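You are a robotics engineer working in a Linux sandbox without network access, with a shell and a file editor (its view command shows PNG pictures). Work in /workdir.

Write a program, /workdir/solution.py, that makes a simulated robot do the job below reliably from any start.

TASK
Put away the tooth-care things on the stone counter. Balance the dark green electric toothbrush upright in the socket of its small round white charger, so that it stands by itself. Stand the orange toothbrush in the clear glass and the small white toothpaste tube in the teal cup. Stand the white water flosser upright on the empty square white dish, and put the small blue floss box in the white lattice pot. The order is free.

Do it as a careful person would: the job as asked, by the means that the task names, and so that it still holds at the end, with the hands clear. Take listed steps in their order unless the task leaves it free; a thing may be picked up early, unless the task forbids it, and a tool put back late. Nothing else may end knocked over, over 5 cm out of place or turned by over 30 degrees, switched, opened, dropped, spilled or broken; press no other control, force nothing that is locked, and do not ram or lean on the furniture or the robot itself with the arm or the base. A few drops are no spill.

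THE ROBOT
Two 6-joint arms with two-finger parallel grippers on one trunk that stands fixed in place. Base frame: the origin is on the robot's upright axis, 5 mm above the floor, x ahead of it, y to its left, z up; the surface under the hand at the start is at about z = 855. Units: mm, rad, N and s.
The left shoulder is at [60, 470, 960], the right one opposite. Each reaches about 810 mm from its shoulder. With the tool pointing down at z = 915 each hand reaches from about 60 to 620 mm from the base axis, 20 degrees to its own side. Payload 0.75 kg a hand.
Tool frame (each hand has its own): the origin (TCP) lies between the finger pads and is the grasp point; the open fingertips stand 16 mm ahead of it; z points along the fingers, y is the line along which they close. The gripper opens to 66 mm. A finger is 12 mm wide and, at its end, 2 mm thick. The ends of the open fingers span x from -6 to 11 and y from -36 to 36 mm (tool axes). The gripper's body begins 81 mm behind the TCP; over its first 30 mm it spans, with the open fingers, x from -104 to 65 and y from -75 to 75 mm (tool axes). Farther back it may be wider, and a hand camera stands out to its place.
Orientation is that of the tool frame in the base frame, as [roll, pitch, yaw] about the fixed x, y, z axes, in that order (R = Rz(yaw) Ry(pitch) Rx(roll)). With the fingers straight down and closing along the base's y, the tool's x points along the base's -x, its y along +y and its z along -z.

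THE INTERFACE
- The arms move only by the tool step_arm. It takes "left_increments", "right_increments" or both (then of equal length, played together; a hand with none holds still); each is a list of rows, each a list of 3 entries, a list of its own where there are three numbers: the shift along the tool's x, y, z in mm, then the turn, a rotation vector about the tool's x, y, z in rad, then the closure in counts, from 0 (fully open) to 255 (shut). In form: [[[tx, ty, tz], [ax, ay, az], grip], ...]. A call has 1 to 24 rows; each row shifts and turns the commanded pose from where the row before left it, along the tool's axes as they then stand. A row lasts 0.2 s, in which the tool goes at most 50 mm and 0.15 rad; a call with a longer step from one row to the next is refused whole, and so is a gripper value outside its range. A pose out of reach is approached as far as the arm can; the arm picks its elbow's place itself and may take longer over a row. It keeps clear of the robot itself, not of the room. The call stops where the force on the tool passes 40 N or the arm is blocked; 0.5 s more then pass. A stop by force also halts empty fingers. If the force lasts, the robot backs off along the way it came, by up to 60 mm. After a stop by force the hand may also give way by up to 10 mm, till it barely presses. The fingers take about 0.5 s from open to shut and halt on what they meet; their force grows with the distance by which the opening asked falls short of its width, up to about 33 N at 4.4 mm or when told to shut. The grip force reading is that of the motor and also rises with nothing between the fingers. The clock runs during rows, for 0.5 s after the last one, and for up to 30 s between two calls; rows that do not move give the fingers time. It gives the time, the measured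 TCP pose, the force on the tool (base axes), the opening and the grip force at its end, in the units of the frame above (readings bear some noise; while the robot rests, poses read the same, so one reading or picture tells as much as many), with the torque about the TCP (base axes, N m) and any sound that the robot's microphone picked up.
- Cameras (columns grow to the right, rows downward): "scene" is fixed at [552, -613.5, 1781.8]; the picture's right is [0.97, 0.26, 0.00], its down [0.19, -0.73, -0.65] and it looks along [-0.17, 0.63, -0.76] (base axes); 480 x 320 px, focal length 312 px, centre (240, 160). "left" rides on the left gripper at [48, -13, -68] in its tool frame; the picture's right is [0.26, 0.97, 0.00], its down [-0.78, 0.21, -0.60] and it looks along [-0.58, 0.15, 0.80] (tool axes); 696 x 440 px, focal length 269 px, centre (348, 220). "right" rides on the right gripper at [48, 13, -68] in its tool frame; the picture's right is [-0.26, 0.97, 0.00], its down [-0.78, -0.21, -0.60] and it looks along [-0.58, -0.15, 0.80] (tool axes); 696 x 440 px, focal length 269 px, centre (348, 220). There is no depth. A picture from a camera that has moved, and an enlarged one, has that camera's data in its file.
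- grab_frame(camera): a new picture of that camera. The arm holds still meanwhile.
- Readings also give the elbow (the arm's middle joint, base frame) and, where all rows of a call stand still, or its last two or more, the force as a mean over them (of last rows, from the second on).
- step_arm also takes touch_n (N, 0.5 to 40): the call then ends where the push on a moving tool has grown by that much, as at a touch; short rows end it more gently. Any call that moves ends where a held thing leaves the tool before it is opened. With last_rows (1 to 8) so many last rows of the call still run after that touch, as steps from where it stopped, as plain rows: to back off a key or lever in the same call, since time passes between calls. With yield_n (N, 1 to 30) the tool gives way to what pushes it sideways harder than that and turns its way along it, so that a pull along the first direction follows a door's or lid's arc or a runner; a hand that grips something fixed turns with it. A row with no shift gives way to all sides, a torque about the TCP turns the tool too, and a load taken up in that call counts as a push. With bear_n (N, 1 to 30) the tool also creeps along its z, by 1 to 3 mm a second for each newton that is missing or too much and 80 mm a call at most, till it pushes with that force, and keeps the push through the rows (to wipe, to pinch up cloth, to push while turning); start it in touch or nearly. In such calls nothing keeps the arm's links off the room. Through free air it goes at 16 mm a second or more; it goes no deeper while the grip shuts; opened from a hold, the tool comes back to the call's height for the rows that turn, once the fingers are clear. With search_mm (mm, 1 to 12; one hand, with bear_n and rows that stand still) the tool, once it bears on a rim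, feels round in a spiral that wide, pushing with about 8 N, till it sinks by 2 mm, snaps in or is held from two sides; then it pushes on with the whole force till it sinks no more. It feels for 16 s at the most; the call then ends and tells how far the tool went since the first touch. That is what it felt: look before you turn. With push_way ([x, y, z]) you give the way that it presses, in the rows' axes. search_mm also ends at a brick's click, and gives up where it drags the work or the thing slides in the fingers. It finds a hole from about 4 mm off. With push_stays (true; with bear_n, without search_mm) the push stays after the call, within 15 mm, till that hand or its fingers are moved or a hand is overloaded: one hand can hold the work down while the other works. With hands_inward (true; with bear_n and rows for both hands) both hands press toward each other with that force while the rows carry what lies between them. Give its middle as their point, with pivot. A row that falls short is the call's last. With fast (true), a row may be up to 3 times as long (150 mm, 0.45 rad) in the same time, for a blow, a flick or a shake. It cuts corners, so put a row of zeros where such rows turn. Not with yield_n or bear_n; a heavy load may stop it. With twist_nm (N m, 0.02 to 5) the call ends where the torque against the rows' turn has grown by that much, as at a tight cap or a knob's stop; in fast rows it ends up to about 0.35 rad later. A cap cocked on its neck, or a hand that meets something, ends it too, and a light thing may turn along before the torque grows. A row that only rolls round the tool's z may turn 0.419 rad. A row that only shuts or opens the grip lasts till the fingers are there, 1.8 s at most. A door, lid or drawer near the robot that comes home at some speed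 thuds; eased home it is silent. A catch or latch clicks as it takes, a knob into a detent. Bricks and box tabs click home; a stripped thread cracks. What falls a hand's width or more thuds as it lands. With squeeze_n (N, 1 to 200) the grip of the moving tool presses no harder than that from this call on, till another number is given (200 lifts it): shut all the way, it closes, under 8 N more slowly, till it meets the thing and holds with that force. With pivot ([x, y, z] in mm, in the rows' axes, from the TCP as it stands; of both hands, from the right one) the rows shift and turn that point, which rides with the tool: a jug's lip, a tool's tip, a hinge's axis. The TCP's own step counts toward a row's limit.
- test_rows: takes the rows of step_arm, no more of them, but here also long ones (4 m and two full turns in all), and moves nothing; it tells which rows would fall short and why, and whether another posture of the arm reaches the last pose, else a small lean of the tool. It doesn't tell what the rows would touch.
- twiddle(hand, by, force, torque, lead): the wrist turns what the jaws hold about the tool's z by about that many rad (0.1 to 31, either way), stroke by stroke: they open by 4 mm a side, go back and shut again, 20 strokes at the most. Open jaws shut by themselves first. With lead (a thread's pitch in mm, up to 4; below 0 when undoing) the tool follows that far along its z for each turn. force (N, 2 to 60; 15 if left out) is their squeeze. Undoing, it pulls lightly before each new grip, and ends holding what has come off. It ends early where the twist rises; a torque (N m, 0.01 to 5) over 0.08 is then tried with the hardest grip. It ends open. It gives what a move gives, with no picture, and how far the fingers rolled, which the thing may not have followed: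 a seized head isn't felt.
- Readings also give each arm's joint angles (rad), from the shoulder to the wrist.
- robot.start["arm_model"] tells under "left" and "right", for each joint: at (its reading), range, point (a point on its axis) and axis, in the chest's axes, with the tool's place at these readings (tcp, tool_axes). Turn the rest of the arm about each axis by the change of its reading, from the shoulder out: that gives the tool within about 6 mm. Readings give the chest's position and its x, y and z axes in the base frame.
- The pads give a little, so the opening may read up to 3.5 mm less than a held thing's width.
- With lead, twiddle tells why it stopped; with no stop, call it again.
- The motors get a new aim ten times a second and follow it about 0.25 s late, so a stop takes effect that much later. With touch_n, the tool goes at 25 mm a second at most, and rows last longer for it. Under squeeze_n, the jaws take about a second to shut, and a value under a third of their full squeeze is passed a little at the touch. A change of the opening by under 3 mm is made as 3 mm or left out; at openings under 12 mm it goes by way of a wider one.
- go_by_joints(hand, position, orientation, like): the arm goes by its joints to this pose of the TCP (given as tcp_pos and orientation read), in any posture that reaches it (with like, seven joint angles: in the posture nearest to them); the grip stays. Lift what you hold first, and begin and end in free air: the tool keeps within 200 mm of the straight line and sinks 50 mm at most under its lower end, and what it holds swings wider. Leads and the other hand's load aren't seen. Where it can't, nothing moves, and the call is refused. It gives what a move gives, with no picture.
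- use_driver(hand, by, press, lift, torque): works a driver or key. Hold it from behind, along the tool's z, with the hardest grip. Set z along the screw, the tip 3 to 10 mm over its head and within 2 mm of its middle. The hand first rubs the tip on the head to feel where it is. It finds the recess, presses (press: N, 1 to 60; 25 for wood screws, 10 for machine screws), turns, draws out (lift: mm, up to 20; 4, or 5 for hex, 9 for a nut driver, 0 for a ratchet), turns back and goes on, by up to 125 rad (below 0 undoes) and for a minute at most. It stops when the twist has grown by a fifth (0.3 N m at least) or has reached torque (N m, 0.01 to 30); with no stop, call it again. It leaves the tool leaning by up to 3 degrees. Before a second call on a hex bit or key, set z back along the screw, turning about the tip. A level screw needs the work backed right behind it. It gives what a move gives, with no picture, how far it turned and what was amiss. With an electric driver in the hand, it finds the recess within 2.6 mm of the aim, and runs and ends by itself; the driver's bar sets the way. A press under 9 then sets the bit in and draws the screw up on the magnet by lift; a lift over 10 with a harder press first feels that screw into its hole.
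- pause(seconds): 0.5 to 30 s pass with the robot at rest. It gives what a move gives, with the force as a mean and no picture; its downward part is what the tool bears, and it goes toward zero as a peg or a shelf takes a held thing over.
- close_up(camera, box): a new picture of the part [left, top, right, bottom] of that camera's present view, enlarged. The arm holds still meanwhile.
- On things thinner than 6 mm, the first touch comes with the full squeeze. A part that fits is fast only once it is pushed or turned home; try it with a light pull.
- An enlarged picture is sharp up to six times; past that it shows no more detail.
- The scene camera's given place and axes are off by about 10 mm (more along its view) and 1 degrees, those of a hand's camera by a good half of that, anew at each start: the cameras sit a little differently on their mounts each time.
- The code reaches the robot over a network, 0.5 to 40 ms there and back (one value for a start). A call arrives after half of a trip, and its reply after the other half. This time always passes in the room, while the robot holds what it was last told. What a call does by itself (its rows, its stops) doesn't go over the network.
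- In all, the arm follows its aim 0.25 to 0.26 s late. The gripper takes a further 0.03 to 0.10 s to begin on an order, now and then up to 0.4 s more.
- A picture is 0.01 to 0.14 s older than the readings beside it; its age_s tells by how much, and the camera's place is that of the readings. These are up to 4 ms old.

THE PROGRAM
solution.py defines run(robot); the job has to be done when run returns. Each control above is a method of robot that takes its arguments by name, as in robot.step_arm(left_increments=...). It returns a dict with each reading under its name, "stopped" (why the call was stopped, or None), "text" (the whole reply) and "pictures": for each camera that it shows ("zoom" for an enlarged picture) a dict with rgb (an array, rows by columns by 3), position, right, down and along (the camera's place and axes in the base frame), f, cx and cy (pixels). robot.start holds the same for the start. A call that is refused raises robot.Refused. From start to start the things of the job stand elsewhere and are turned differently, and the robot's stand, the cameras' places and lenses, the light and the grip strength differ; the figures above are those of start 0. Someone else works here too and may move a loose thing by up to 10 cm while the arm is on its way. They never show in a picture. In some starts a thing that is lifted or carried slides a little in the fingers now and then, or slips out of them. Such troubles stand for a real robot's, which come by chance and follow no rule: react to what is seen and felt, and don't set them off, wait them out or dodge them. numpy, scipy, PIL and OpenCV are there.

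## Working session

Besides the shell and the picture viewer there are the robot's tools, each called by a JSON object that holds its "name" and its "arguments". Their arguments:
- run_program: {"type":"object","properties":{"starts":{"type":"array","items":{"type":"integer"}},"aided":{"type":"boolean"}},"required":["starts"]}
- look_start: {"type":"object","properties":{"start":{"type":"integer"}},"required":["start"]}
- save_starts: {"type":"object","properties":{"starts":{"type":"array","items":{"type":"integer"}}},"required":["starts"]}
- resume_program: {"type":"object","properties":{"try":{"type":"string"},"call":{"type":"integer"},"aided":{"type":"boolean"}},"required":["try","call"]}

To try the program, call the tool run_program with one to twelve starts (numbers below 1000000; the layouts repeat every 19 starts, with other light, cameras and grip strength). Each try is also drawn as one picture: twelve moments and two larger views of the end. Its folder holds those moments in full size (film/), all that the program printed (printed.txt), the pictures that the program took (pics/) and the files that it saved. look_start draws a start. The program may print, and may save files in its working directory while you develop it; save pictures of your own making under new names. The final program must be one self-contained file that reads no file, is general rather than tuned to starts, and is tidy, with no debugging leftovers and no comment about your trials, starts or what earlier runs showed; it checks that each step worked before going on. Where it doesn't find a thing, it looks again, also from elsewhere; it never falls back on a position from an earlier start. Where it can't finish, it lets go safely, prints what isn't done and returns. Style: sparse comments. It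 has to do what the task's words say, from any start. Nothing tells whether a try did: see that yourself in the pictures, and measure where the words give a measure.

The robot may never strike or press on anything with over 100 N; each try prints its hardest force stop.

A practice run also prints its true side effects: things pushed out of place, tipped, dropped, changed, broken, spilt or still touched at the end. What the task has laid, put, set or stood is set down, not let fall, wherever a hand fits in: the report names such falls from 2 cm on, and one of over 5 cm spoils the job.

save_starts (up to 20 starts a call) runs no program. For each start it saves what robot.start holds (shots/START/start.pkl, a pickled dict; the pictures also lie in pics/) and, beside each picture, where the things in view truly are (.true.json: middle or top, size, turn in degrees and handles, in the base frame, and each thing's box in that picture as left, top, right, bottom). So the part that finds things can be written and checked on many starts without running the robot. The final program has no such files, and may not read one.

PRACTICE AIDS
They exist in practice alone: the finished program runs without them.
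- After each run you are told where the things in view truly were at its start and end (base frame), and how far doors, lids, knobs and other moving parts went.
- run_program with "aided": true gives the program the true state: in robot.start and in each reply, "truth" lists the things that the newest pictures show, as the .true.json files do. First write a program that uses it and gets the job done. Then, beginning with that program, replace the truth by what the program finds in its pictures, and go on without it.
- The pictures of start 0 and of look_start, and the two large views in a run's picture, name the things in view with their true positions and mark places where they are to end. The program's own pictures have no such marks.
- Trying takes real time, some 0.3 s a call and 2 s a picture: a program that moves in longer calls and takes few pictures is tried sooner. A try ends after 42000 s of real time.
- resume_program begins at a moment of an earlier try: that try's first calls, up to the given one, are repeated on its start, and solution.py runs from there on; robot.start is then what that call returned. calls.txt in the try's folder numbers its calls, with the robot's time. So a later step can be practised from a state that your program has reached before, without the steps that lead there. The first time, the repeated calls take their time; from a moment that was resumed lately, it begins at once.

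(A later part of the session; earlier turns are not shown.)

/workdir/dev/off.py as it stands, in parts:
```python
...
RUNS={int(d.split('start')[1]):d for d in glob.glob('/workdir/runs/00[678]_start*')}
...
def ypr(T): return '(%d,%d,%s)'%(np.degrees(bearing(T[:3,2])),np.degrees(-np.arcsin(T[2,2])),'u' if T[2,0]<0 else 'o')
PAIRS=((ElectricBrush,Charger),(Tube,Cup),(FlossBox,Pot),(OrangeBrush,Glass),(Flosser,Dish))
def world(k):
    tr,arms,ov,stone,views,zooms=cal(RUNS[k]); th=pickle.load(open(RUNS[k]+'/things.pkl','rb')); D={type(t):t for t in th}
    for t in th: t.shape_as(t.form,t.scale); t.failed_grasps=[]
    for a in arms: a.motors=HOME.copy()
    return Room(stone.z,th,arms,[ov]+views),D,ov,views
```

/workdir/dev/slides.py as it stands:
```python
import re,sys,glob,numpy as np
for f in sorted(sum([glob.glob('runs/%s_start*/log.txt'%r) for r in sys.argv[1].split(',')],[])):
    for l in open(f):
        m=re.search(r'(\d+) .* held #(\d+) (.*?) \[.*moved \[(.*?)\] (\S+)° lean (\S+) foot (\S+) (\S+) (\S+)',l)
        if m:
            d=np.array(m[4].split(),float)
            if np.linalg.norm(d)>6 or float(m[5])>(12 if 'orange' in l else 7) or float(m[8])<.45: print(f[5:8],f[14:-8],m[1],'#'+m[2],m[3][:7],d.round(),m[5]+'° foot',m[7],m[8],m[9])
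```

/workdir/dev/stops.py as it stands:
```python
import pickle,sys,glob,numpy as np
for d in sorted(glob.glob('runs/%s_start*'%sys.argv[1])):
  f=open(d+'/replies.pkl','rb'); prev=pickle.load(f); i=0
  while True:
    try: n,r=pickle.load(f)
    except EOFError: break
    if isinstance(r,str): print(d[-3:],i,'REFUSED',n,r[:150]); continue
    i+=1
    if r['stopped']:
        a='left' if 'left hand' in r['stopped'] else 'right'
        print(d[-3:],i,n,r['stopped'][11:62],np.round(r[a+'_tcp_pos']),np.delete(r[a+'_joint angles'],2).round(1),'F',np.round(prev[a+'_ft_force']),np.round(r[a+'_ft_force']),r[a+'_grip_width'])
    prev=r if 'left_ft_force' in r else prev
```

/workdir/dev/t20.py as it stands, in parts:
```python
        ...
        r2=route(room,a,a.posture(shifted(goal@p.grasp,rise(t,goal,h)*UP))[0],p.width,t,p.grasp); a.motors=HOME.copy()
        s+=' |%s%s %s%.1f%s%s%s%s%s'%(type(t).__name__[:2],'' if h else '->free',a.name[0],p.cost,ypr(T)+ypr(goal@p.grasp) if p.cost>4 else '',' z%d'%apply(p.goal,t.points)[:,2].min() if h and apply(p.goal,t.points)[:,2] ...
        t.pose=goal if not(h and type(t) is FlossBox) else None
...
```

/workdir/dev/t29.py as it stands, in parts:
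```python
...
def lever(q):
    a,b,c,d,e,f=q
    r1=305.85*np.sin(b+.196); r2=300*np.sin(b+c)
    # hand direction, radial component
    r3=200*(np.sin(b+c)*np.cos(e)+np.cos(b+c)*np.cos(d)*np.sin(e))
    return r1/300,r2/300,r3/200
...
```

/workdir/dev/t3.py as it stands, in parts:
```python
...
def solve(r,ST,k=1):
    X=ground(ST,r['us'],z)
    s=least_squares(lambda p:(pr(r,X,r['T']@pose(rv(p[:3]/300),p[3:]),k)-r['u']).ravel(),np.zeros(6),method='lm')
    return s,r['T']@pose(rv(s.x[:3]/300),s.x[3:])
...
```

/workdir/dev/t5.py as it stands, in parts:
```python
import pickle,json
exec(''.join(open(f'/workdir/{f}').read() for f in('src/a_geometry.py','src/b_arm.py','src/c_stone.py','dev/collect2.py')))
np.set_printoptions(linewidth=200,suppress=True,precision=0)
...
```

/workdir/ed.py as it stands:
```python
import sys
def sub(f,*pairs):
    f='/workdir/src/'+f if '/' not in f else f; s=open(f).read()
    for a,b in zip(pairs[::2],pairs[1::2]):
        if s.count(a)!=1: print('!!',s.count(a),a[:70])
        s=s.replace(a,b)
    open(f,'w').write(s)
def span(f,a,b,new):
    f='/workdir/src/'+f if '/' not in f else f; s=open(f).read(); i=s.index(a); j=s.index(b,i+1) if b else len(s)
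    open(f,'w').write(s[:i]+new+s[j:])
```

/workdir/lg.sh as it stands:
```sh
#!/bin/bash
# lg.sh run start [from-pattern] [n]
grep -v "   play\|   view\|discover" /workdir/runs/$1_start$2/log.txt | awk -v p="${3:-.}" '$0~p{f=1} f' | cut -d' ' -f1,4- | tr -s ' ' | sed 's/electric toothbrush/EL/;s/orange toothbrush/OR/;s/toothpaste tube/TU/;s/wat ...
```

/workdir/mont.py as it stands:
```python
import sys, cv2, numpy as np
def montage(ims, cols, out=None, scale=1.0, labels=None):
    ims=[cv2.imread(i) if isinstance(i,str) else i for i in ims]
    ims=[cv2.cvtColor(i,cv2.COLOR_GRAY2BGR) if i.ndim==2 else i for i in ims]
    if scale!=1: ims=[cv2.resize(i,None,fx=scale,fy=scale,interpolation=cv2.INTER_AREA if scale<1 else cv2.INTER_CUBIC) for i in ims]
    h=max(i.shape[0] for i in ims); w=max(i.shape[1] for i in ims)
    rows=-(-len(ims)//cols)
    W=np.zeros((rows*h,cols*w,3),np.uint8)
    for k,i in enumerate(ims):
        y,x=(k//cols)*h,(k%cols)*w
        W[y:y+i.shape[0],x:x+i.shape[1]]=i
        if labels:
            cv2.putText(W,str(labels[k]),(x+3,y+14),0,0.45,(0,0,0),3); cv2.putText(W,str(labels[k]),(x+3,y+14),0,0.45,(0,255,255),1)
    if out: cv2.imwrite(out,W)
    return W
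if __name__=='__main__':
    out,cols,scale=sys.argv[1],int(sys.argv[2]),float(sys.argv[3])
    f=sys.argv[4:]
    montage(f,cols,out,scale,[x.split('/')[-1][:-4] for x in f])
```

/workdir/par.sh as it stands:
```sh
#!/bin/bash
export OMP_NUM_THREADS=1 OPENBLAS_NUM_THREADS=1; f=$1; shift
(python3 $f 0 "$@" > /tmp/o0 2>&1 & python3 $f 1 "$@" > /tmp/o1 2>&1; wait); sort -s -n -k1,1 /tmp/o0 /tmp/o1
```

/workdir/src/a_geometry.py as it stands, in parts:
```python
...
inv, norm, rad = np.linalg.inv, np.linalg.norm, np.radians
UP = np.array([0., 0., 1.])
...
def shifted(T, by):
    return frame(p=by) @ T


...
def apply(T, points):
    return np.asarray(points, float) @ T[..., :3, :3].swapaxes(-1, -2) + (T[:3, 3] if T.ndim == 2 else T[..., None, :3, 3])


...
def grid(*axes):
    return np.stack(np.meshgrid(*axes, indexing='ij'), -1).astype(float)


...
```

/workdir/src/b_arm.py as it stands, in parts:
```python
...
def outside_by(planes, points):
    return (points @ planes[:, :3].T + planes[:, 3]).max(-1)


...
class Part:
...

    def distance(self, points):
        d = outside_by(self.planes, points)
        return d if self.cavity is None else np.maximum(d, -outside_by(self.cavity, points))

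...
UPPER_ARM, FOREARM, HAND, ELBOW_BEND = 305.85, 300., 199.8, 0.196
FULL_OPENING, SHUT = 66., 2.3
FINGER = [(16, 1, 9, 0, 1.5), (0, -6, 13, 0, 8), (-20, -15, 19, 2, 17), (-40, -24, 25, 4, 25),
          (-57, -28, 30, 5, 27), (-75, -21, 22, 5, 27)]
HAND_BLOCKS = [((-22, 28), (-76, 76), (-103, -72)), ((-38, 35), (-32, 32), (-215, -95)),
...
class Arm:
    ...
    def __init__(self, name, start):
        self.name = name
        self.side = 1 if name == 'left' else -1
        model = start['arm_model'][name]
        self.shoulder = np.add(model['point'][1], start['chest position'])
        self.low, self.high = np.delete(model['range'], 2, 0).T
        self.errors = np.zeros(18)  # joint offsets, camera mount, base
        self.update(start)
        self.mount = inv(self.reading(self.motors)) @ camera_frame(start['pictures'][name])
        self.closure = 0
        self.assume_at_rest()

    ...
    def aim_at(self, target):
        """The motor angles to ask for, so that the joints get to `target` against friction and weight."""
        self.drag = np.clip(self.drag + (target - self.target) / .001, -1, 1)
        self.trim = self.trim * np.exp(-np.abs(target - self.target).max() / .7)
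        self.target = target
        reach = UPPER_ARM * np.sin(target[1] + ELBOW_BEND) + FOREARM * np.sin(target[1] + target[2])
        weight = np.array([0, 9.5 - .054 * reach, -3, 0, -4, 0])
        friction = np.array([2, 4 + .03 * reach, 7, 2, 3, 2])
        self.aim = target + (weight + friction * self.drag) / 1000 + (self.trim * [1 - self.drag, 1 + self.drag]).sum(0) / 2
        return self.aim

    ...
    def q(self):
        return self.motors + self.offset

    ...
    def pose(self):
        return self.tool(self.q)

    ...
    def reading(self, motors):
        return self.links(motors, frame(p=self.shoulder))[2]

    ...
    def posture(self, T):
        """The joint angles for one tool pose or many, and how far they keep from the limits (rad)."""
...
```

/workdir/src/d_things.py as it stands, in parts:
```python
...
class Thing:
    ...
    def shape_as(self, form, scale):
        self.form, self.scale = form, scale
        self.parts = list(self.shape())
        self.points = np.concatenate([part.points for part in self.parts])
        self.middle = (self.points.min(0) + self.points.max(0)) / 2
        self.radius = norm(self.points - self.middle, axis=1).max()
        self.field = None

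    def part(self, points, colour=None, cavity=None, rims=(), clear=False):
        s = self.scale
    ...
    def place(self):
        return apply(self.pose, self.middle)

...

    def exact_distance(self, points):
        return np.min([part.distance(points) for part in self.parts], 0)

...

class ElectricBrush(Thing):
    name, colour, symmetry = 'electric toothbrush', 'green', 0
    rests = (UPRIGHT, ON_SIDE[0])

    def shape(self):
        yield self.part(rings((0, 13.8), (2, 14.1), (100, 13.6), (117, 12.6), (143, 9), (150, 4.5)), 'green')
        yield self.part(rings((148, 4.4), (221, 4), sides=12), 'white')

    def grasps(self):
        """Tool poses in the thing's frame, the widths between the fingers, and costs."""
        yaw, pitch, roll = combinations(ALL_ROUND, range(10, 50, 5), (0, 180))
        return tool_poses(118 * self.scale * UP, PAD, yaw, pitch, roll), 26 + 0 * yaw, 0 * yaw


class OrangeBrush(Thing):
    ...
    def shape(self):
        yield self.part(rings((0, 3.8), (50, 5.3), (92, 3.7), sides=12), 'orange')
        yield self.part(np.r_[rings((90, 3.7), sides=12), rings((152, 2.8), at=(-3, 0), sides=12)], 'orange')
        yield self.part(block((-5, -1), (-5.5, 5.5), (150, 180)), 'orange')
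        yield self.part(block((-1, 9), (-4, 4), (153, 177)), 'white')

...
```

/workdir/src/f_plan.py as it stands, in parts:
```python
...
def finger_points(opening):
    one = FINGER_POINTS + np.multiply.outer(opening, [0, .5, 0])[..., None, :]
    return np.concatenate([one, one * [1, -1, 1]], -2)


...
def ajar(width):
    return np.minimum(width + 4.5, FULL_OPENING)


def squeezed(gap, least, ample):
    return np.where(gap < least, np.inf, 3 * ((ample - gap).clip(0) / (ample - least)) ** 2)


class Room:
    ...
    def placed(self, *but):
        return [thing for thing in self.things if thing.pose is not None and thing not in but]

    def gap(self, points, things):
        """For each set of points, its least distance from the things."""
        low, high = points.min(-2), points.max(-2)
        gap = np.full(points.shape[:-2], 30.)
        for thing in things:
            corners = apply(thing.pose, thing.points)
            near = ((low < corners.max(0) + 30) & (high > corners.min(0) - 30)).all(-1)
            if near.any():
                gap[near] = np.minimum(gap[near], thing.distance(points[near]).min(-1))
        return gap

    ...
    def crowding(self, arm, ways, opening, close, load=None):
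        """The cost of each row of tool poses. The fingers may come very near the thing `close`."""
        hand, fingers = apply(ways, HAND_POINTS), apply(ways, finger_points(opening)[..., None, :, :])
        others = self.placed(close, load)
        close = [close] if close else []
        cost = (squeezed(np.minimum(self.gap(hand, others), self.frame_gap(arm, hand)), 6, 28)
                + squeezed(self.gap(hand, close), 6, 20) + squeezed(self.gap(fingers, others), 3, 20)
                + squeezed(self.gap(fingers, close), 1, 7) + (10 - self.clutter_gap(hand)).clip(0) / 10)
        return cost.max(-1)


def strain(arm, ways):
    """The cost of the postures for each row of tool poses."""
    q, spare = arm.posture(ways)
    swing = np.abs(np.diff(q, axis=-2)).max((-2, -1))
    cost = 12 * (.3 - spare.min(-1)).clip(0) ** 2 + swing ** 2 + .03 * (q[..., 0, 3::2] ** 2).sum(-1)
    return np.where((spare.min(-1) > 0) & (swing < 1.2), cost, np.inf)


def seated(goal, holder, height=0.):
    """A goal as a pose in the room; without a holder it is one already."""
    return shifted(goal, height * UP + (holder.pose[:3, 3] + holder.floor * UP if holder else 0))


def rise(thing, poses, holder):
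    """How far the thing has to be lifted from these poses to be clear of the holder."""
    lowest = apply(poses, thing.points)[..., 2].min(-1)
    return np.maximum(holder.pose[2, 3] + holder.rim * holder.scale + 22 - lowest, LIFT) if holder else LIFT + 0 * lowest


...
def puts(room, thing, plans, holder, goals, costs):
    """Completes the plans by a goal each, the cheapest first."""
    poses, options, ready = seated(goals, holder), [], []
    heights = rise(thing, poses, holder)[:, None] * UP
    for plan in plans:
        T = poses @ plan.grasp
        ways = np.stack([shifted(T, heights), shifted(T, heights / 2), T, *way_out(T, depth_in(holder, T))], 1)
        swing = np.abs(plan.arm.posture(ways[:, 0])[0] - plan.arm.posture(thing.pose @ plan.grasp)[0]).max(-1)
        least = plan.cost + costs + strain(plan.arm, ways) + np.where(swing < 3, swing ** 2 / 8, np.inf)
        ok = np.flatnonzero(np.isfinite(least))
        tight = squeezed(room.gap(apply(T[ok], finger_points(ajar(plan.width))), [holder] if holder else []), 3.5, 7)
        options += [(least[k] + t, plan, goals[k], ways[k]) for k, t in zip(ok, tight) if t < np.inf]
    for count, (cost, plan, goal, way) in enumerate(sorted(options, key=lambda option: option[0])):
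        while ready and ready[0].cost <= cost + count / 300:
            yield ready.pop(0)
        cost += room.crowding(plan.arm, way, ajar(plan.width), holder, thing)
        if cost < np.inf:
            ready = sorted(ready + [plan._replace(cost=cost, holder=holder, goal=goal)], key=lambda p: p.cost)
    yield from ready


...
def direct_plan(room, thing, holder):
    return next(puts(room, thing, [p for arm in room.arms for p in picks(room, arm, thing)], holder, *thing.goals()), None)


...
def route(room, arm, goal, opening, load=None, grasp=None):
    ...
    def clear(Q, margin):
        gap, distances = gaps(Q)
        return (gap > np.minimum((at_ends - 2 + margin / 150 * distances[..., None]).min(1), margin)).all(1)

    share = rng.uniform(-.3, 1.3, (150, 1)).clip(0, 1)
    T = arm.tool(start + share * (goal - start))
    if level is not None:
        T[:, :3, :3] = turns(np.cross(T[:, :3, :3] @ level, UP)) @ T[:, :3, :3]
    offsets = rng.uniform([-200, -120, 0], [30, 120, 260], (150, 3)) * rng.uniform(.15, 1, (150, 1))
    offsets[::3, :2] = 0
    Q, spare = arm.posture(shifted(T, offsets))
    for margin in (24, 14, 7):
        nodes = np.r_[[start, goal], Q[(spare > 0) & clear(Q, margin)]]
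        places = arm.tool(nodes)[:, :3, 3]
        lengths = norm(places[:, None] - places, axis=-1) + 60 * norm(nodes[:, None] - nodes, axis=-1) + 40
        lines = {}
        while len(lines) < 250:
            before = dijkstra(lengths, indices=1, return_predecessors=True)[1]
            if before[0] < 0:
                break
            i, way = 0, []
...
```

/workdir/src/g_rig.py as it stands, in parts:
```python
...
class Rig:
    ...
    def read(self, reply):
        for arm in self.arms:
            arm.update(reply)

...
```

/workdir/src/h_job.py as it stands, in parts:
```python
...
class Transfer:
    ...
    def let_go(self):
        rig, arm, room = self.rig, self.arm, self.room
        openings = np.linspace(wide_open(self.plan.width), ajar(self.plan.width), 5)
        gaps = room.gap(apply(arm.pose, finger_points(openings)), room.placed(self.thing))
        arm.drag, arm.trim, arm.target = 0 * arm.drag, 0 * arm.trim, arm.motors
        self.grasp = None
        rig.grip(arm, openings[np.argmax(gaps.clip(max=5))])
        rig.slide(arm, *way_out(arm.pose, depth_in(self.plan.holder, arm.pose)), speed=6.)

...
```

```bash
cd /workdir && cat > dev/t30.py <<'EOF'
__name__='x'
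exec(open('dev/t29.py').read())
def fit(X,y,lam=1e-3):
    w=np.ones(len(y))
    for _ in range(20):
        c=np.linalg.solve((X.T*w)@X+lam*np.eye(X.shape[1]),(X.T*w)@y); e=y-X@c; w=1/(1+(e/4)**2)
    return c,e
def arms(q):
    r=np.array(lever(q))*[.3,.3,.2]; return r
def old(r,j):
    t=r['tg']; reach=305.85*np.sin(t[1]+.196)+300*np.sin(t[1]+t[2])
    return (np.array([0, 9.5 - .054 * reach, -3, 0, -4, 0])+r['drag']*np.array([2, 4 + .03 * reach, 7, 2, 3, 2]))[j]
def grav(q):
    # d(height)/dq of elbow, wrist, tool
    def h(q):
        a,b,c,d,e,f=q
        return np.cumsum([.306*np.cos(b+.196),.3*np.cos(b+c),.2*(np.cos(b+c)*np.cos(e)-np.sin(b+c)*np.cos(d)*np.sin(e))])
    return np.array([(h(q+1e-5*d)-h(q))/1e-5 for d in np.eye(6)])
for j in range(6):
    R=[r for r in rows if r['load']=='-' and r['k']>=4 and abs(r['drag'][j])==1 and r['n']>49 and abs(r['tg'][1]+.4)>.1]
    y=np.array([1e3*(r['aim']-r['m'])[j] for r in R]); G=np.array([grav(r['m'])[j] for r in R]); s=np.array([r['drag'][j] for r in R])
    e0=y-[old(r,j) for r in R]
    print(j,len(R),'old',np.percentile(abs(e0),[50,75,90]),'mean',e0[s>0].mean().round(1),e0[s<0].mean().round(1))
    for name,X in (('g3',np.c_[G,s,G*s[:,None]]),('wrist+tool',np.c_[G[:,1:],s,G[:,1]*s]),('tool',np.c_[1+0*s,G[:,2],s,G[:,2]*s]),('g3b',np.c_[G,s,G[:,0]*s])):
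        c,e=fit(X,y); print('    ',name,c,np.percentile(abs(e),[50,75,90]))
    for load in ('ElectricBrush','Flosser','Tube','FlossBox','OrangeBrush'):
        Q=[r for r in rows if r['load']==load and r['k']>=4 and abs(r['drag'][j])==1 and r['low']>(30 if load[0]=='E' else 10)]
        if Q and j in(1,2,4):
            y=np.array([1e3*(r['aim']-r['m'])[j] for r in Q]); G=np.array([grav(r['m'])[j] for r in Q]); s=np.array([r['drag'][j] for r in Q])
            c2,e=fit(np.c_[G[:,2],abs(G[:,2])*s],y-np.c_[G,s,G[:,0]*s]@c); print('        ',load,len(Q),c2,np.percentile(abs(e),[50,75,90]))
EOF
python3 dev/t30.py
```

```text
0 342 old [1.6 2.7 4.3] mean 1.0 -1.3
     g3 [0.  0.  0.  3.1 0.  0.  0. ] [1.4 2.4 3.8]
     wrist+tool [0.  0.  3.1 0. ] [1.4 2.4 3.8]
     tool [-0.1  0.   3.1  0. ] [1.4 2.4 3.8]
     g3b [0.  0.  0.  3.1 0. ] [1.4 2.4 3.8]
1 340 old [ 7.2 10.7 13.2] mean -5.7 -10.7
     g3 [ 11.7  23.8  19.8  11.5 -23.3   4.1 -11.6] [1.9 3.8 6.1]
     wrist+tool [ 42.4   7.3   6.2 -29.8] [2.1 4.  6.2]
     tool [  4.   50.7   4.3 -27.9] [2.4 4.1 6.3]
     g3b [ 11.5  29.1  15.7  14.5 -29.9] [1.9 3.9 6. ]
         ElectricBrush 11 [15.   7.1] [2.7 4.8 4.9]
         Flosser 21 [10.   5.2] [1.8 3.9 5.4]
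         Tube 30 [ 2.8 -0.3] [2.3 4.7 7.3]
         FlossBox 34 [-1.  -1.2] [1.8 3.2 4.3]
         OrangeBrush 59 [-0.2  0.6] [2.  3.2 6.1]
2 336 old [ 4.1  7.2 12.3] mean -2.7 -5.5
     g3 [ 0.  32.  -5.8  7.2  0.   3.6 -5.6] [2.5 5.6 9.7]
     wrist+tool [35.2 -8.6  8.7  2.1] [2.6 5.5 9.8]
     tool [-7.  -0.5  5.6 -7.6] [ 2.6  5.7 10.1]
     g3b [ 0.  35.1 -8.5  8.1  0. ] [2.6 5.5 9.8]
         ElectricBrush 12 [-0.9 12.8] [ 7.3 11.4 14.4]
         Flosser 21 [11.5 -0.2] [1.4 2.7 5.1]
         Tube 33 [-5.6  2.5] [ 3.5 11.  14.6]
         FlossBox 33 [ 3.2 -3.8] [2.3 4.1 5.8]
         OrangeBrush 60 [ 3.  -0.7] [3.4 5.3 6.5]
3 341 old [3.7 6.8 9.7] mean 3.2 -2.0
     g3 [ 0.   0.  37.   3.1  0.   0.   3.8] [2.7 4.7 7. ]
     wrist+tool [ 0.  38.2  3.   0. ] [2.7 4.6 7. ]
     tool [ 0.5 38.4  3.1  1.6] [2.6 4.9 7.4]
     g3b [ 0.   0.  38.2  3.   0. ] [2.7 4.6 7. ]
4 342 old [3.8 6.7 9.9] mean 4.2 2.5
     g3 [ 0.   0.  25.1  3.7  0.   0.  -0.3] [2.8 5.2 7.9]
     wrist+tool [ 0.  25.2  3.7  0. ] [2.8 5.2 7.9]
     tool [-0.3 23.1  3.5 -1.5] [2.9 5.2 7.9]
     g3b [ 0.   0.  25.2  3.7  0. ] [2.8 5.2 7.9]
         ElectricBrush 12 [-6.5 53.9] [3.5 4.3 5.7]
         Flosser 21 [15.  17.6] [1.1 3.6 5.9]
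         Tube 33 [-12.8 -12.1] [ 3.8  6.9 11.3]
         FlossBox 33 [-20.2  13.8] [2.8 4.3 5.3]
         OrangeBrush 59 [-17.8   1.6] [2.7 5.  6.2]
5 339 old [ 3.5  6.3 10.2] mean 1.3 -1.6
     g3 [0.  0.  0.  3.2 0.  0.  0. ] [3.3 6.  9.7]
     wrist+tool [0.  0.  3.2 0. ] [3.3 6.  9.7]
     tool [0.3 0.  3.2 0. ] [3.3 5.9 9.7]
     g3b [0.  0.  0.  3.2 0. ] [3.3 6.  9.7]
```

```bash
cd /workdir && python3 dev/stops.py 015 | cut -c1-260; ./lg.sh 015 51 "TEXT" 22 | cut -c1-130
```

```text
t39 94 step_arm row 24 (left hand): the force on the tool passed it [ 670.   48. 1048.] [0.6 0.9 0.5 0.1 0.7 0. ] F [  0.  -1. -10.] [-3.  2. -1.] 25.2
t39 99 step_arm row 3 (left hand): the force on the tool passed its [ 664.   42. 1046.] [ 0.6  0.9  0.6  0.1  0.7 -0. ] F [-3.  2. -1.] [-18.  13.  -6.] 25.2
t39 100 step_arm row 1 (left hand): the force on the tool changed by [ 665.   43. 1046.] [ 0.6  0.9  0.6  0.1  0.7 -0. ] F [-18.  13.  -6.] [-18.  12.  -7.] 25.2
t48 240 step_arm row 1 (right hand): the force on the tool passed it [ 447. -149.  897.] [ 0.7  0.6  1.2 -0.   1.4 -0.7] F [ 5.  7. 37.] [-4. -4.  1.] 23.0
t48 297 step_arm row 1 (right hand): the force on the tool passed it [ 448. -156.  904.] [ 0.7  0.7  1.  -0.1  1.6  2.4] F [-21. -13.  22.] [8. 7. 4.] 31.0
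t48 434 step_arm row 1 (right hand): the force on the tool passed it [ 448. -151.  901.] [ 0.7  0.6  1.2  0.   1.4 -0.7] F [13. 13. 29.] [-1.  0.  2.] 30.7
t48 878 step_arm row 3 (right hand): the force on the tool changed b [ 524. -184. 1121.] [0.5 0.2 1.3 0.3 1.  0.2] F [-19.  -8. -11.] [-12.  -6. -11.] 5.1
t48 946 step_arm row 15 (right hand): the force on the tool passed i [ 478.    5. 1082.] [ 0.8  0.7  0.6  0.3  1.2 -0.3] F [ -5.  -5. -10.] [-9. -9. -6.] 6.4
t48 965 step_arm row 3 (right hand): the force on the tool passed it [422. 109. 982.] [1.  0.9 0.6 0.1 1.  0.1] F [10. 15.  7.] [-19. -28.  -9.] 6.4
t48 966 step_arm row 1 (right hand): the force on the tool changed b [422. 110. 986.] [1.  0.9 0.6 0.1 1.  0.1] F [-19. -28.  -9.] [12. 18.  7.] 6.4
t48 968 step_arm row 3 (right hand): the force on the tool passed it [ 422.  108. 1000.] [1.  0.8 0.6 0.1 1.  0.1] F [-4. -8. -9.] [-19. -30.  -9.] 30.4
t48 1055 step_arm row 5 (right hand): the force on the tool passed it [ 515.   -9. 1066.] [0.8 0.7 0.6 0.1 1.2 0.1] F [-20. -18.  -9.] [-23. -20. -13.] 7.7
t48 1060 step_arm row 3 (right hand): the force on the tool passed it [ 510.   -9. 1073.] [0.8 0.7 0.6 0.1 1.2 0.1] F [-23. -20. -13.] [-25. -23. -14.] 7.7
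t48 1061 step_arm row 1 (right hand): the force on the tool changed b [ 510.   -8. 1076.] [0.8 0.7 0.6 0.1 1.2 0.1] F [-25. -23. -14.] [5. 5. 4.] 7.7
t48 1063 step_arm row 3 (right hand): the force on the tool passed it [ 509.   -9. 1083.] [0.8 0.7 0.6 0.1 1.2 0.1] F [23. 23. 10.] [-17. -16. -10.] 31.7
t51 212 step_arm row 10 (left hand): the force on the tool passed it [ 530.   70. 1035.] [ 0.7  0.7  0.6  0.   1.4 -0.1] F [-8.  6. -9.] [-8.  6. -4.] 7.2
t51 501 step_arm row 5 (left hand): the force on the tool passed its [ 529.   72. 1049.] [ 0.7  0.7  0.6 -0.   1.4 -0.1] F [-10.   8. -10.] [-14.  13.  -8.] 7.3
t51 506 step_arm row 3 (left hand): the force on the tool passed its [ 522.   71. 1056.] [ 0.7  0.7  0.6 -0.   1.4 -0.1] F [-14.  13.  -8.] [-24.  21. -14.] 7.3
t51 507 step_arm row 1 (left hand): the force on the tool changed by [ 522.   72. 1058.] [ 0.7  0.7  0.6 -0.   1.4 -0.1] F [-24.  21. -14.] [-20.  15. -11.] 7.3
212 TEXT stopped in row 10 (left hand): the force on the tool passed its limit at 40 N (the readings are from after the stop); the
212 SETBACK TU stopped in row 10 (left hand): the force on the tool passed its limit at 40 N (the readings are from after the stop
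216 held #16 TU [528.1 74.1 993.9] moved [0.5 -0.3 -1.1] 1.9° lean 1.9 foot 91.8 0.62 1.83 | true [0.1 0.1 10.9] 3 939.00
216 miss [159. -21. 92.2]
221 held #17 TU [367.8 97.2 930.7] moved [-0.2 0.4 1.1] 0.7° lean 1.2 foot 28.7 0.69 2.27 | true [-1.2 0.2 -1.3] 1 888.00
221 miss [0.6 0.9 28.9]
228 held #18 TU [368.2 96.5 913.9] moved [0.1 0.1 -0.4] 0.4° lean 1.1 foot 11.9 0.69 2.28 | true [-0.8 0.5 -1.1] 1 871.00
228 miss [0.9 0.1 12.1]
233 held #19 TU [368.3 95.7 902.3] moved [0.1 0.2 0.6] 1.3° lean 0.7 foot 0.4 0.73 2.24 | true [-1.7 0.7 -1.7] 0 860.00
233 miss [0.6 0.1 0.5]
262 in #20 EL [601.2 -34.2 983.1] moved [0.2 -0.2 0.3] 4.3° lean 0.2 foot 12.6 0.87 3.05 [0.1 0.2 0.7] | true [-0.8 0.8 0.1] 0 872
262 recount []
262 plan TU direct_plan left 5.52
262 plan BOX direct_plan left -0.17
279 review []
283 refit #21 BOX [411.7 312.3 868. ] moved [0.2 -0.2 -0.2] 0.7° lean 0.0 foot 0.2 0.89 2.25 0.91 | true [-0.3 0.3 2. ] 0 860.00
292 refit #22 BOX [411.6 312.1 868.2] moved [-0.1 -0.2 0.2] 0.1° lean 0.0 foot 0.4 0.88 2.02 0.91 | true [-0.4 0.1 2.2] 0 860.00
298 gripped 41.70 41.00
305 held #23 BOX [410.8 309. 891.5] moved [0.7 -0.7 -0.1] 1.1° lean 0.7 foot 23.4 0.87 1.64 | true [-0.2 -0. 2.5] 0 883.00
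305 miss [-99.7 121. -46.3]
313 held #24 BOX [501.2 186.7 978.5] moved [0.6 -0.4 0.3] 0.8° lean 60.2 foot 99.6 0.83 1.43 | true [-4.8 0.7 -1.5] 60 958.00
313 miss [-0.3 -1.3 46.9]
```

```bash
cd /workdir && python3 - <<'EOF'
from ed import *
sub('src/d_things.py',
'''        self.field = None

    def part''','''        self.fields = {}

    def part''')
span('src/d_things.py','    def exact_distance','class ElectricBrush','''    def distance(self, points, hollow=False):
        """Signed distances of points of the room, up to 30 mm; a holder counts as filled unless `hollow`."""
        low, high = self.points.min(0) - 30, self.points.max(0) + 30
        if hollow not in self.fields:
            cells = grid(*[np.arange(a, b + 2, 2) for a, b in zip(low, high)])
            self.fields[hollow] = np.array([np.min([part.distance(layer, hollow) for part in self.parts], 0)
                                            for layer in cells]).clip(max=30)
        local = apply(inv(self.pose), points)
        near = ((local > low) & (local < high)).all(-1)
        d = np.full(near.shape, 30.)
        d[near] = map_coordinates(self.fields[hollow], (local[near] - low).T / 2, order=1)
        return d


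''')
sub('src/a_geometry.py','''    def distance(self, points):
        d = outside_by(self.planes, points)
        return d if self.cavity is None else np.maximum(d, -outside_by(self.cavity, points))''','''    def distance(self, points, hollow=True):
        d = outside_by(self.planes, points)
        return np.maximum(d, -outside_by(self.cavity, points)) if hollow and self.cavity is not None else d''')
sub('src/f_plan.py','def gap(self, points, things):','def gap(self, points, things, hollow=False):',
'thing.distance(points[near]).min(-1)','thing.distance(points[near], hollow).min(-1)',
'self.gap(fingers, close), 1, 7','self.gap(fingers, close, hollow=True), 1, 7',
'''        tight = squeezed(room.gap(apply(T[ok], finger_points(ajar(plan.width))), [holder] if holder else []), 3.5, 7)
''','''        fingers = apply(T[ok], finger_points(ajar(plan.width)))
        tight = squeezed(room.gap(fingers, [holder] if holder else [], hollow=True), 3.5, 7)
''',
'''    cost = 12 * (.3 - spare.min(-1)).clip(0) ** 2 + swing ** 2 + .03 * (q[..., 0, 3::2] ** 2).sum(-1)
''','''    cost = 12 * (.3 - spare.min(-1)).clip(0) ** 2 + swing ** 2 + .03 * (q[..., 0, 3::2] ** 2).sum(-1)
    cost += 100 * (STRETCHED - q[..., 2].min(-1)).clip(0) ** 2
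''',
'Q[(spare > 0) & clear(Q, margin)]','Q[(spare > 0) & (Q[:, 2] > STRETCHED) & clear(Q, margin)]')
sub('src/h_job.py','finger_points(openings)), room.placed(self.thing))','finger_points(openings)), room.placed(self.thing), hollow=True)')
sub('src/b_arm.py','FULL_OPENING, SHUT = 66., 2.3\n','FULL_OPENING, SHUT = 66., 2.3\nSTRETCHED = .92  # with a straighter elbow, the friction of the joints reads like a blow\n',
'''        reach = UPPER_ARM * np.sin(target[1] + ELBOW_BEND) + FOREARM * np.sin(target[1] + target[2])
        weight = np.array([0, 9.5 - .054 * reach, -3, 0, -4, 0])
        friction = np.array([2, 4 + .03 * reach, 7, 2, 3, 2])
''','''        heights = apply(self.reading(target + np.eye(7, 6, -1) / 1000), [-HAND * UP, 0 * UP])[..., 2]
        wrist_levers, tool_levers = (heights[1:] - heights[0]).T
        weight = wrist_levers * [0, 42, 35, 0, 0, 0] + tool_levers * np.add([0, 7, -8, 38, 25, 0], self.load)
        friction = np.array([3, 6 + .6 * abs(weight[1]), 8, 3, 3.7, 3])
''','        self.closure = 0\n','        self.closure = self.load = 0\n')
sub('dev/t20.py',"' %.0fs'%(time.time()-t0) if time.time()-t0>8 else '')","' q%.2f'%min(r1[:,2].min(),r2[:,2].min()) if r1 is not None and r2 is not None and min(r1[:,2].min(),r2[:,2].min())<.9 else '')")
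EOF
time ./par.sh dev/t20.py
```

```text
!! 0     def distance(self, points):
        d = outside_by(self.planes, po
Traceback (most recent call last):
  File "/workdir/dev/t20.py", line 8, in <module>
    t0=time.time(); st=next_step(room,tasks)
                       ~~~~~~~~~^^^^^^^^^^^^
  File "/workdir/src/h_job.py", line 401, in next_step
    plan = planner(room, thing, holder)
  File "/workdir/src/f_plan.py", line 195, in direct_plan
    return next(puts(room, thing, [p for arm in room.arms for p in picks(room, arm, thing)], holder, *thing.goals()), None)
                                                                   ~~~~~^^^^^^^^^^^^^^^^^^
  File "/workdir/src/f_plan.py", line 148, in picks
    costs[ok] += room.crowding(arm, ways[ok, :3], wide_open(widths[ok]), thing)
                 ~~~~~~~~~~~~~^^^^^^^^^^^^^^^^^^^^^^^^^^^^^^^^^^^^^^^^^^^^^^^^^
  File "/workdir/src/f_plan.py", line 106, in crowding
    cost = (squeezed(np.minimum(self.gap(hand, others), self.frame_gap(arm, hand)), 6, 28)
                                ~~~~~~~~^^^^^^^^^^^^^^
  File "/workdir/src/f_plan.py", line 79, in gap
    gap[near] = np.minimum(gap[near], thing.distance(points[near], hollow).min(-1))
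                                      ~~~~~~~~~~~~~~^^^^^^^^^^^^^^^^^^^^^^
  File "/workdir/src/d_things.py", line 62, in distance
    self.fields[hollow] = np.array([np.min([part.distance(layer, hollow) for part in self.parts], 0)
                                            ~~~~~~~~~~~~~^^^^^^^^^^^^^^^
TypeError: Part.distance() takes 2 positional arguments but 3 were given
Traceback (most recent call last):
  File "/workdir/dev/t20.py", line 8, in <module>
    t0=time.time(); st=next_step(room,tasks)
                       ~~~~~~~~~^^^^^^^^^^^^
  File "/workdir/src/h_job.py", line 401, in next_step
    plan = planner(room, thing, holder)
  File "/workdir/src/f_plan.py", line 195, in direct_plan
    return next(puts(room, thing, [p for arm in room.arms for p in picks(room, arm, thing)], holder, *thing.goals()), None)
                                                                   ~~~~~^^^^^^^^^^^^^^^^^^
  File "/workdir/src/f_plan.py", line 148, in picks
    costs[ok] += room.crowding(arm, ways[ok, :3], wide_open(widths[ok]), thing)
                 ~~~~~~~~~~~~~^^^^^^^^^^^^^^^^^^^^^^^^^^^^^^^^^^^^^^^^^^^^^^^^^
  File "/workdir/src/f_plan.py", line 106, in crowding
    cost = (squeezed(np.minimum(self.gap(hand, others), self.frame_gap(arm, hand)), 6, 28)
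                                ~~~~~~~~^^^^^^^^^^^^^^
  File "/workdir/src/f_plan.py", line 79, in gap
    gap[near] = np.minimum(gap[near], thing.distance(points[near], hollow).min(-1))
                                      ~~~~~~~~~~~~~~^^^^^^^^^^^^^^^^^^^^^^
  File "/workdir/src/d_things.py", line 62, in distance
    self.fields[hollow] = np.array([np.min([part.distance(layer, hollow) for part in self.parts], 0)
                                            ~~~~~~~~~~~~~^^^^^^^^^^^^^^^
TypeError: Part.distance() takes 2 positional arguments but 3 were given
real	0m1.798s
user	0m2.605s
sys	0m0.866s
```

```bash
cd /workdir && python3 - <<'EOF'
from ed import *
sub('src/b_arm.py','''    def distance(self, points):
        d = outside_by(self.planes, points)
        return d if self.cavity is None else np.maximum(d, -outside_by(self.cavity, points))''','''    def distance(self, points, hollow=True):
        d = outside_by(self.planes, points)
        return np.maximum(d, -outside_by(self.cavity, points)) if hollow and self.cavity is not None else d''')
EOF
time ./par.sh dev/t20.py
```

```text
19  |El l0.2 |Fl l1.1 z50 |Or l1.4 |Fl r0.8 |Tu l9.9(-93,65,u)(0,65,u) z7 q0.86
20  |Tu l4.8(-2,59,u)(-45,59,u) z7 |Fl l0.8 z52 |Or l1.3 |Fl r0.2 |El->free l54.5(-14,29,u)(-14,29,u) |El->free l54.1(-30,35,u)(-30,35,u) |El->free l54.1(-30,35,u)(-30,35,u) |El->free l54.1(-30,35,u)(-30,35,u) |El->free l54.1(-30,35,u)(-30,35,u)
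21  |El r3.2 q0.84 |Tu l4.3(-112,65,u)(-45,65,u) q0.84 |Fl l2.0 z47 |Or l1.3 |Fl r0.7
22  |El r0.3 |Fl l2.8 z53 |Or r1.7 |Fl r0.7 |Tu l7.3(5,54,u)(-45,54,u) z7 q0.85
23  |El l2.3 |Tu l4.2(-62,65,u)(0,65,u) q0.88 |Fl l0.9 z47 |Or l3.9 |Fl r0.3
24  |El r0.3 |Fl l2.0 z49 |Or r0.8 |Fl r0.2 |Tu l10.6(-108,55,u)(-45,54,u) z7 q0.75
25  |El l2.5 |Tu l1.9 q0.86 |Fl l2.3 z51 |Or l1.1 |Fl r1.0
26  |El l0.2 |Tu l2.7 q0.90 |Fl l0.7 z51 |Or l0.6 |Fl r1.2
27  |Tu l4.2(-38,64,u)(-45,65,u) q0.83 |Fl l0.1 z48 |Or l1.1 |Fl r4.6(102,29,u)(99,29,u) q0.90 |El->free r55.7(15,34,u)(15,35,u) |El->free l54.2(-30,35,u)(-30,35,u) |El->free l54.2(-30,35,u)(-30,35,u) |El->free l54.2(-30,35,u)(-30,35,u) |El->free l54.2(-30,35,u)(-30,35,u)
28  |El r0.3 |Fl l1.7 z50 |Fl r0.7 |Tu l5.7(17,59,u)(-45,59,u) z7 q0.83 |Or->free r6.0(-96,82,o)(-30,80,o) |Or r0.9
29  |El r0.3 |Fl l3.5 z55 |Fl r0.2 |Or->free r5.1(-94,82,o)(-123,80,o) |Or r0.5 |Tu r10.3(116,49,u)(45,49,u) z14 q0.78
30  |El l0.4 |Tu l4.4(36,64,u)(0,65,u) z7 q0.87 |Fl l3.4 z56 |Or l1.3 q0.90 |Fl r0.8
31  |El r0.6 |Fl l2.1 z51 |Fl r0.8 |Or->free r6.6(-40,78,o)(-48,81,o) |Or r0.7 |Tu l20.3(-80,44,u)(-45,45,u) z14 q0.59
32  |El r0.3 |Fl l-0.0 z49 |Fl r1.2 |Or->free r5.6(-87,74,u)(-81,72,u) |Or r0.3 |Tu l6.6(-37,54,u)(-45,54,u) z7
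33  |El l1.4 |Tu l4.2(65,64,u)(0,65,u) z7 |Fl l2.5 z52 |Or l1.2 |Fl l0.2
34  |El l0.9 q0.90 |Tu l1.8 |Fl l3.9 z55 |Or l3.7 q0.83 |Fl r0.7
35  |El l1.8 |Tu l1.6 |Fl l1.2 z49 |Or l2.0 |Fl l0.6
36  |El l3.1 |Tu l2.2 q0.86 |Fl l1.5 z51 |Or l1.2 |Fl r0.7
37  |El l3.7 q0.87 |Tu l0.6 |Fl l3.0 z53 |Or l2.3 q0.89 |Fl r0.8
real	5m30.773s
user	10m19.754s
sys	0m5.332s
```

```bash
cd /workdir && cat > dev/t31.py <<'EOF'
exec(open('/workdir/dev/off.py').read())
ks=[int(a) for a in sys.argv[2:]] or sorted(RUNS)
for k in ks[int(sys.argv[1])::2]:
    room,D,ov,views=world(k); s=''
    for A,B in PAIRS[:2]:
        t,h=D[A],D[B]; p=direct_plan(room,t,h)
        s+=' | %s d %s'%(h.place[:2].round(),[round(norm((h.place-a.shoulder)[:2])) for a in room.arms])
        if p:
            g=seated(p.goal,h); T=g@p.grasp; q=p.arm.posture(np.array([T,shifted(T,rise(t,g,h)*UP),t.pose@p.grasp]))[0]
            s+=' %s %.1f %s q3 %s q5 %s'%(p.arm.name[0],p.cost,ypr(T),q[:,2],q[:2,4])
    print(k,s,flush=True)
EOF
./par.sh dev/t31.py
```

```text
19  | [690. 178.] d [694, 904] l 0.2 (-4,29,u) q3 [1.05 0.97 1.21] q5 [0.54 0.61] | [621. 367.] d [570, 1008] l 5.4 (0,65,u) q3 [1.25 0.88 1.74] q5 [0.94 1.31]
20  | [695.  96.] d [737, 851] l 10.8 (-55,20,u) q3 [0.75 0.65 1.16] q5 [0.6  0.66] | [573. 220.] d [571, 860] l 4.8 (-45,59,u) q3 [1.28 0.95 2.11] q5 [0.88 1.22]
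21  | [649.   9.] d [747, 759] r 3.2 (49,9,u) q3 [0.89 0.84 1.3 ] q5 [0.26 0.25] | [530. 147.] d [570, 776] l 4.3 (-45,65,u) q3 [1.22 0.84 1.51] q5 [0.94 1.32]
22  | [643. -91.] d [810, 695] r 0.3 (55,29,u) q3 [1.02 0.93 1.63] q5 [0.59 0.66] | [486.  32.] d [611, 658] l 7.3 (-45,54,u) q3 [1.19 0.85 1.45] q5 [0.76 1.11]
23  | [666.  75.] d [723, 815] l 2.3 (-50,20,u) q3 [1.   0.93 0.99] q5 [0.4  0.45] | [586. 271.] d [562, 908] l 4.2 (0,65,u) q3 [1.26 0.88 1.93] q5 [0.98 1.35]
24  | [634. -80.] d [795, 694] r 0.3 (55,29,u) q3 [1.02 0.93 1.16] q5 [0.57 0.65] | [526.  62.] d [619, 707] l 10.6 (-45,54,u) q3 [1.13 0.75 1.42] q5 [0.8  1.16]
25  | [632.  78.] d [694, 792] l 2.5 (-19,35,u) q3 [1.01 0.91 1.  ] q5 [0.54 0.64] | [488. 205.] d [504, 800] l 1.9 (-29,85,u) q3 [1.25 0.86 1.49] q5 [1.3  1.69]
26  | [606.  72.] d [676, 769] l 0.2 (-20,35,u) q3 [1.13 1.05 1.36] q5 [0.52 0.61] | [533. 205.] d [542, 824] l 2.7 (0,70,u) q3 [1.27 0.9  1.31] q5 [1.07 1.44]
27  | [666.  67.] d [728, 810] l 5.1 (-50,20,u) q3 [0.98 0.91 0.94] q5 [0.39 0.44] | [552. 185.] d [568, 819] l 4.2 (-45,65,u) q3 [1.22 0.83 1.72] q5 [0.97 1.35]
28  | [595. -72.] d [762, 667] r 0.3 (54,29,u) q3 [1.26 1.19 1.41] q5 [0.45 0.52] | [522.  95.] d [595, 730] l 5.7 (-45,59,u) q3 [1.18 0.83 1.2 ] q5 [0.86 1.22]
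29  | [ 668. -161.] d [877, 682] r 0.3 (49,29,u) q3 [1.09 1.   1.37] q5 [0.6  0.67] | [511. -21.] d [666, 637] r 10.3 (45,49,u) q3 [1.12 0.78 0.97] q5 [0.71 1.05]
30  | [689.  97.] d [731, 846] l 0.4 (-10,14,u) q3 [0.97 0.91 1.15] q5 [0.47 0.49] | [617. 349.] d [570, 990] l 4.4 (0,65,u) q3 [1.23 0.87 1.94] q5 [0.97 1.32]
31  | [ 691. -102.] d [852, 730] r 0.6 (49,14,o) q3 [0.98 0.92 1.2 ] q5 [0.44 0.46] | [565.  35.] d [666, 714] l 20.3 (-45,45,u) q3 [0.99 0.59 0.99] q5 [0.66 1.03]
32  | [602. -32.] d [739, 697] r 0.3 (55,29,u) q3 [1.06 0.97 1.25] q5 [0.48 0.56] | [517.  83.] d [599, 718] l 6.6 (-45,54,u) q3 [1.26 0.95 1.94] q5 [0.73 1.07]
33  | [694. 343.] d [647, 1031] l 1.4 (14,45,u) q3 [1.02 0.91 1.15] q5 [0.86 0.96] | [625. 479.] d [565, 1104] l 4.2 (0,65,u) q3 [1.26 0.9  1.85] q5 [0.95 1.31]
34  | [635.  92.] d [688, 804] l 0.9 (-50,35,u) q3 [1.03 0.94 0.96] q5 [0.57 0.67] | [514. 209.] d [523, 817] l 1.8 (0,70,u) q3 [1.37 1.02 1.79] q5 [1.05 1.41]
35  | [645. 156.] d [664, 857] l 1.8 (-19,45,u) q3 [1.02 0.9  1.21] q5 [0.71 0.83] | [518. 265.] d [502, 866] l 1.6 (0,75,u) q3 [1.39 1.02 2.01] q5 [1.12 1.49]
36  | [633.  71.] d [699, 788] l 3.1 (-55,29,u) q3 [1.03 0.94 1.26] q5 [0.54 0.62] | [516. 170.] d [546, 785] l 2.2 (0,70,u) q3 [1.23 0.86 1.61] q5 [1.1  1.47]
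37  | [667.  68.] d [729, 811] l 3.7 (-50,20,u) q3 [0.97 0.9  0.91] q5 [0.39 0.44] | [460. 194.] d [486, 775] l 0.6 (0,85,u) q3 [1.34 0.96 1.67] q5 [1.3  1.68]
```

```bash
cd /workdir && python3 dev/slides.py 013,015 2>&1 | cut -c1-170 | head -50; ./lg.sh 015 47 "plan water" 24 | cut -c1-150
```

```text
013 19 205 #15 toothpa [-1. -0.  2.] 7.7° foot 13.2 0.00 0.41
013 19 209 #16 toothpa [-0.  0.  2.] 3.7° foot 14.6 0.00 0.41
013 19 367 #39 floss b [ 3. -1. -2.] 10.5° foot 34.0 0.63 1.67
013 20 88 #5 electri [ -2.  -1. -16.] 2.7° foot -0.3 0.84 1.92
013 20 270 #20 toothpa [3. 0. 0.] 1.7° foot 3.7 0.40 0.56
013 20 551 #69 water f [ 1.  1. -7.] 1.3° foot 24.6 0.82 1.28
013 21 1920 #170 orange  [ 5.  3. -2.] 2.4° foot 14.3 0.67 1.70
013 21 2058 #184 orange  [ 3.  4. -6.] 2.1° foot -5.5 0.68 1.69
013 23 200 #17 toothpa [ 9. -1. -1.] 2.4° foot 6.1 0.81 0.38
013 23 266 #24 floss b [ 0. -0.  0.] 1.8° foot 41.7 0.41 1.39
013 27 98 #6 electri [ 0. -1. -8.] 1.1° foot 36.7 0.73 1.92
013 27 204 #17 toothpa [ 0. -0. -1.] 2.2° foot 14.1 0.02 0.42
013 27 208 #18 toothpa [ 0.  0. -0.] 1.6° foot 14.9 0.00 0.43
015 40 374 #31 floss b [-2.  4. -5.] 6.6° foot 96.6 0.32 1.64
015 40 381 #32 floss b [-0. -0.  1.] 0.7° foot 102.2 0.32 1.62
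015 40 392 #33 floss b [-0. -1.  2.] 1.2° foot 69.7 0.32 1.76
015 43 255 #18 orange  [-1.  6.  1.] 5.4° foot 115.9 0.71 1.00
015 43 339 #29 water f [  0.  -2. -23.] 1.2° foot -0.5 0.74 1.38
015 47 402 #41 water f [ -1.   4. -20.] 20.1° foot 3.2 0.67 0.97
015 47 515 #60 orange  [-3.  2.  5.] 1.7° foot 118.5 0.76 1.12
015 48 501 #38 orange  [ -0. -11. -17.] 2.4° foot 3.3 0.66 1.24
015 48 506 #39 orange  [-1. -7.  7.] 2.9° foot 29.7 0.55 1.56
015 48 513 #40 orange  [ -0. -12.   1.] 3.6° foot 23.6 0.59 1.48
015 48 670 #57 orange  [1. 1. 6.] 0.7° foot 13.8 0.76 1.73
015 48 810 #71 orange  [  4.  -2. -35.] 14.4° foot -34.8 0.48 1.19
015 48 817 #72 orange  [16. 19. -9.] 5.1° foot 104.9 0.37 1.64
015 48 826 #73 orange  [-4. -5. -2.] 3.5° foot 110.1 0.34 1.57
015 48 835 #74 orange  [ 4. 15. 16.] 4.9° foot 128.8 0.38 1.52
015 48 844 #75 orange  [-7. -8.  2.] 5.1° foot 119.5 0.37 1.53
015 48 853 #76 orange  [-2.  2.  6.] 4.5° foot 118.8 0.36 1.53
015 48 865 #77 orange  [-7. -9. -3.] 5.6° foot 119.3 0.37 1.53
015 48 873 #78 orange  [5. 1. 2.] 0.4° foot 122.8 0.25 1.53
015 48 877 #79 orange  [-3. -1.  2.] 4.7° foot 123.0 0.27 1.54
015 50 322 #28 orange  [-1.  0.  6.] 5.6° foot 22.4 0.58 0.92
015 51 505 #40 toothpa [ 0. -0. -9.] 2.8° foot 97.7 0.66 1.87
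015 51 580 #47 orange  [-0. -4.  7.] 3.2° foot 30.6 0.65 1.03
015 51 642 #54 orange  [-1. -5.  5.] 4.1° foot 20.9 0.70 1.26
015 51 650 #55 orange  [7. 2. 7.] 6.6° foot 120.1 0.74 1.01
353 plan FL direct_plan right 0.69
370 review []
374 refit #38 FL [433.2 -415.8 970.2] moved [-0.3 -0.1 0.5] 0.6° lean 0.0 foot -0.1 0.69 1.78 1.00 | true [-6.8 -6.8 1.2] 0 852.00
382 refit #39 FL [432.5 -415.8 970.6] moved [-0.7 0. 0.2] 0.6° lean 0.0 foot 0.1 0.76 0.93 1.00 | true [-7.5 -6.8 1.6] 0 852.00
386 gripped 33.50 33.00
394 held #40 FL [431.3 -416.3 992.8] moved [-0.1 0.3 0.5] 0.7° lean 1.1 foot 21.7 0.79 0.82 | true [-7.7 -6.3 1.8] 1 873.00
394 miss [-17.7 -194. 18. ]
402 held #41 FL [449.1 -222.1 979. ] moved [-1.2 4. -20. ] 20.1° lean 20.4 foot 3.2 0.67 0.97 | true [-5.9 -8.1 2. ] 19 852.00
402 refit #42 dish [452.8 -228.7 856.6] moved [3.1 -5.4 -0.4] 1.8° lean 0.0 foot -0.0 0.05 1.47 0.99 | true [12.8 -75.7 0.6] 0 852.00
416 find #43 OR [369.1 -114.4 858.1] moved [0.4 -1.1 -0.3] 178.7° lean 88.2 foot -1.1 0.30 0.80 | true [-2.9 -5.4 1.1] 0 851.00
416 refit #44 dish [443.4 -226.9 856.5] moved [-6.3 -3.6 -0.5] 0.3° lean 0.0 foot -0.1 0.07 1.41 0.99 | true [3.4 -73.9 0.5] 0 852.00
416 find #45 dish [436.7 -160. 857.1] moved [-13. 63.3 0.2] 12.6° lean 0.0 foot 0.5 0.61 0.95 | true [-3.3 -7. 1.1] 0 852.00
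416 review ['dish']
416 miss [25.1 -100. 11. ]
424 held #46 FL [435.6 -161.4 992. ] moved [-0. 1.3 -0.7] 1.6° lean 0.2 foot 21.4 0.70 1.48 | true [-4.4 -6.4 1. ] 0 873.00
424 miss [-1.7 -4.7 17.9]
434 held #47 FL [436.7 -157. 1000.3] moved [0.1 -1. -0.5] 0.5° lean 0.6 foot 29.4 0.69 1.50 | true [-4.3 -7. 1.3] 1 881.00
434 miss [0.3 -1.7 26.1]
444 held #48 FL [436. -154.4 986. ] moved [-0.1 0.8 0.5] 0.5° lean 0.9 foot 15.0 0.65 1.44 | true [-4. -6.4 1. ] 1 867.00
444 miss [1.5 1. 11.8]
451 held #49 FL [436.6 -157.4 973.9] moved [0.3 -0. -0.2] 0.6° lean 0.2 foot 3.3 0.63 1.41 | true [-4.4 -6.4 0.9] 0 856.00
451 refit #50 dish [437.4 -154.5 856.5] moved [1.7 1.1 0.1] 0.3° lean 0.0 foot -0.1 0.59 0.67 0.99 | true [-1.6 -6.5 0.5] 0 852.00
465 find #51 OR [367.4 -111. 857.1] moved [-0.1 0.9 -0.8] 3.3° lean 90.3 foot -2.4 0.60 0.80 | true [-2.6 -3. 0.1] 1 851.00
465 find #52 lattice pot [539. 297.8 894. ] moved [-0.1 -0.3 0.2] 0.0° lean 0.0 foot 0.6 0.70 0.87 | true [2. -8.2 2. ] 0 852.00
```

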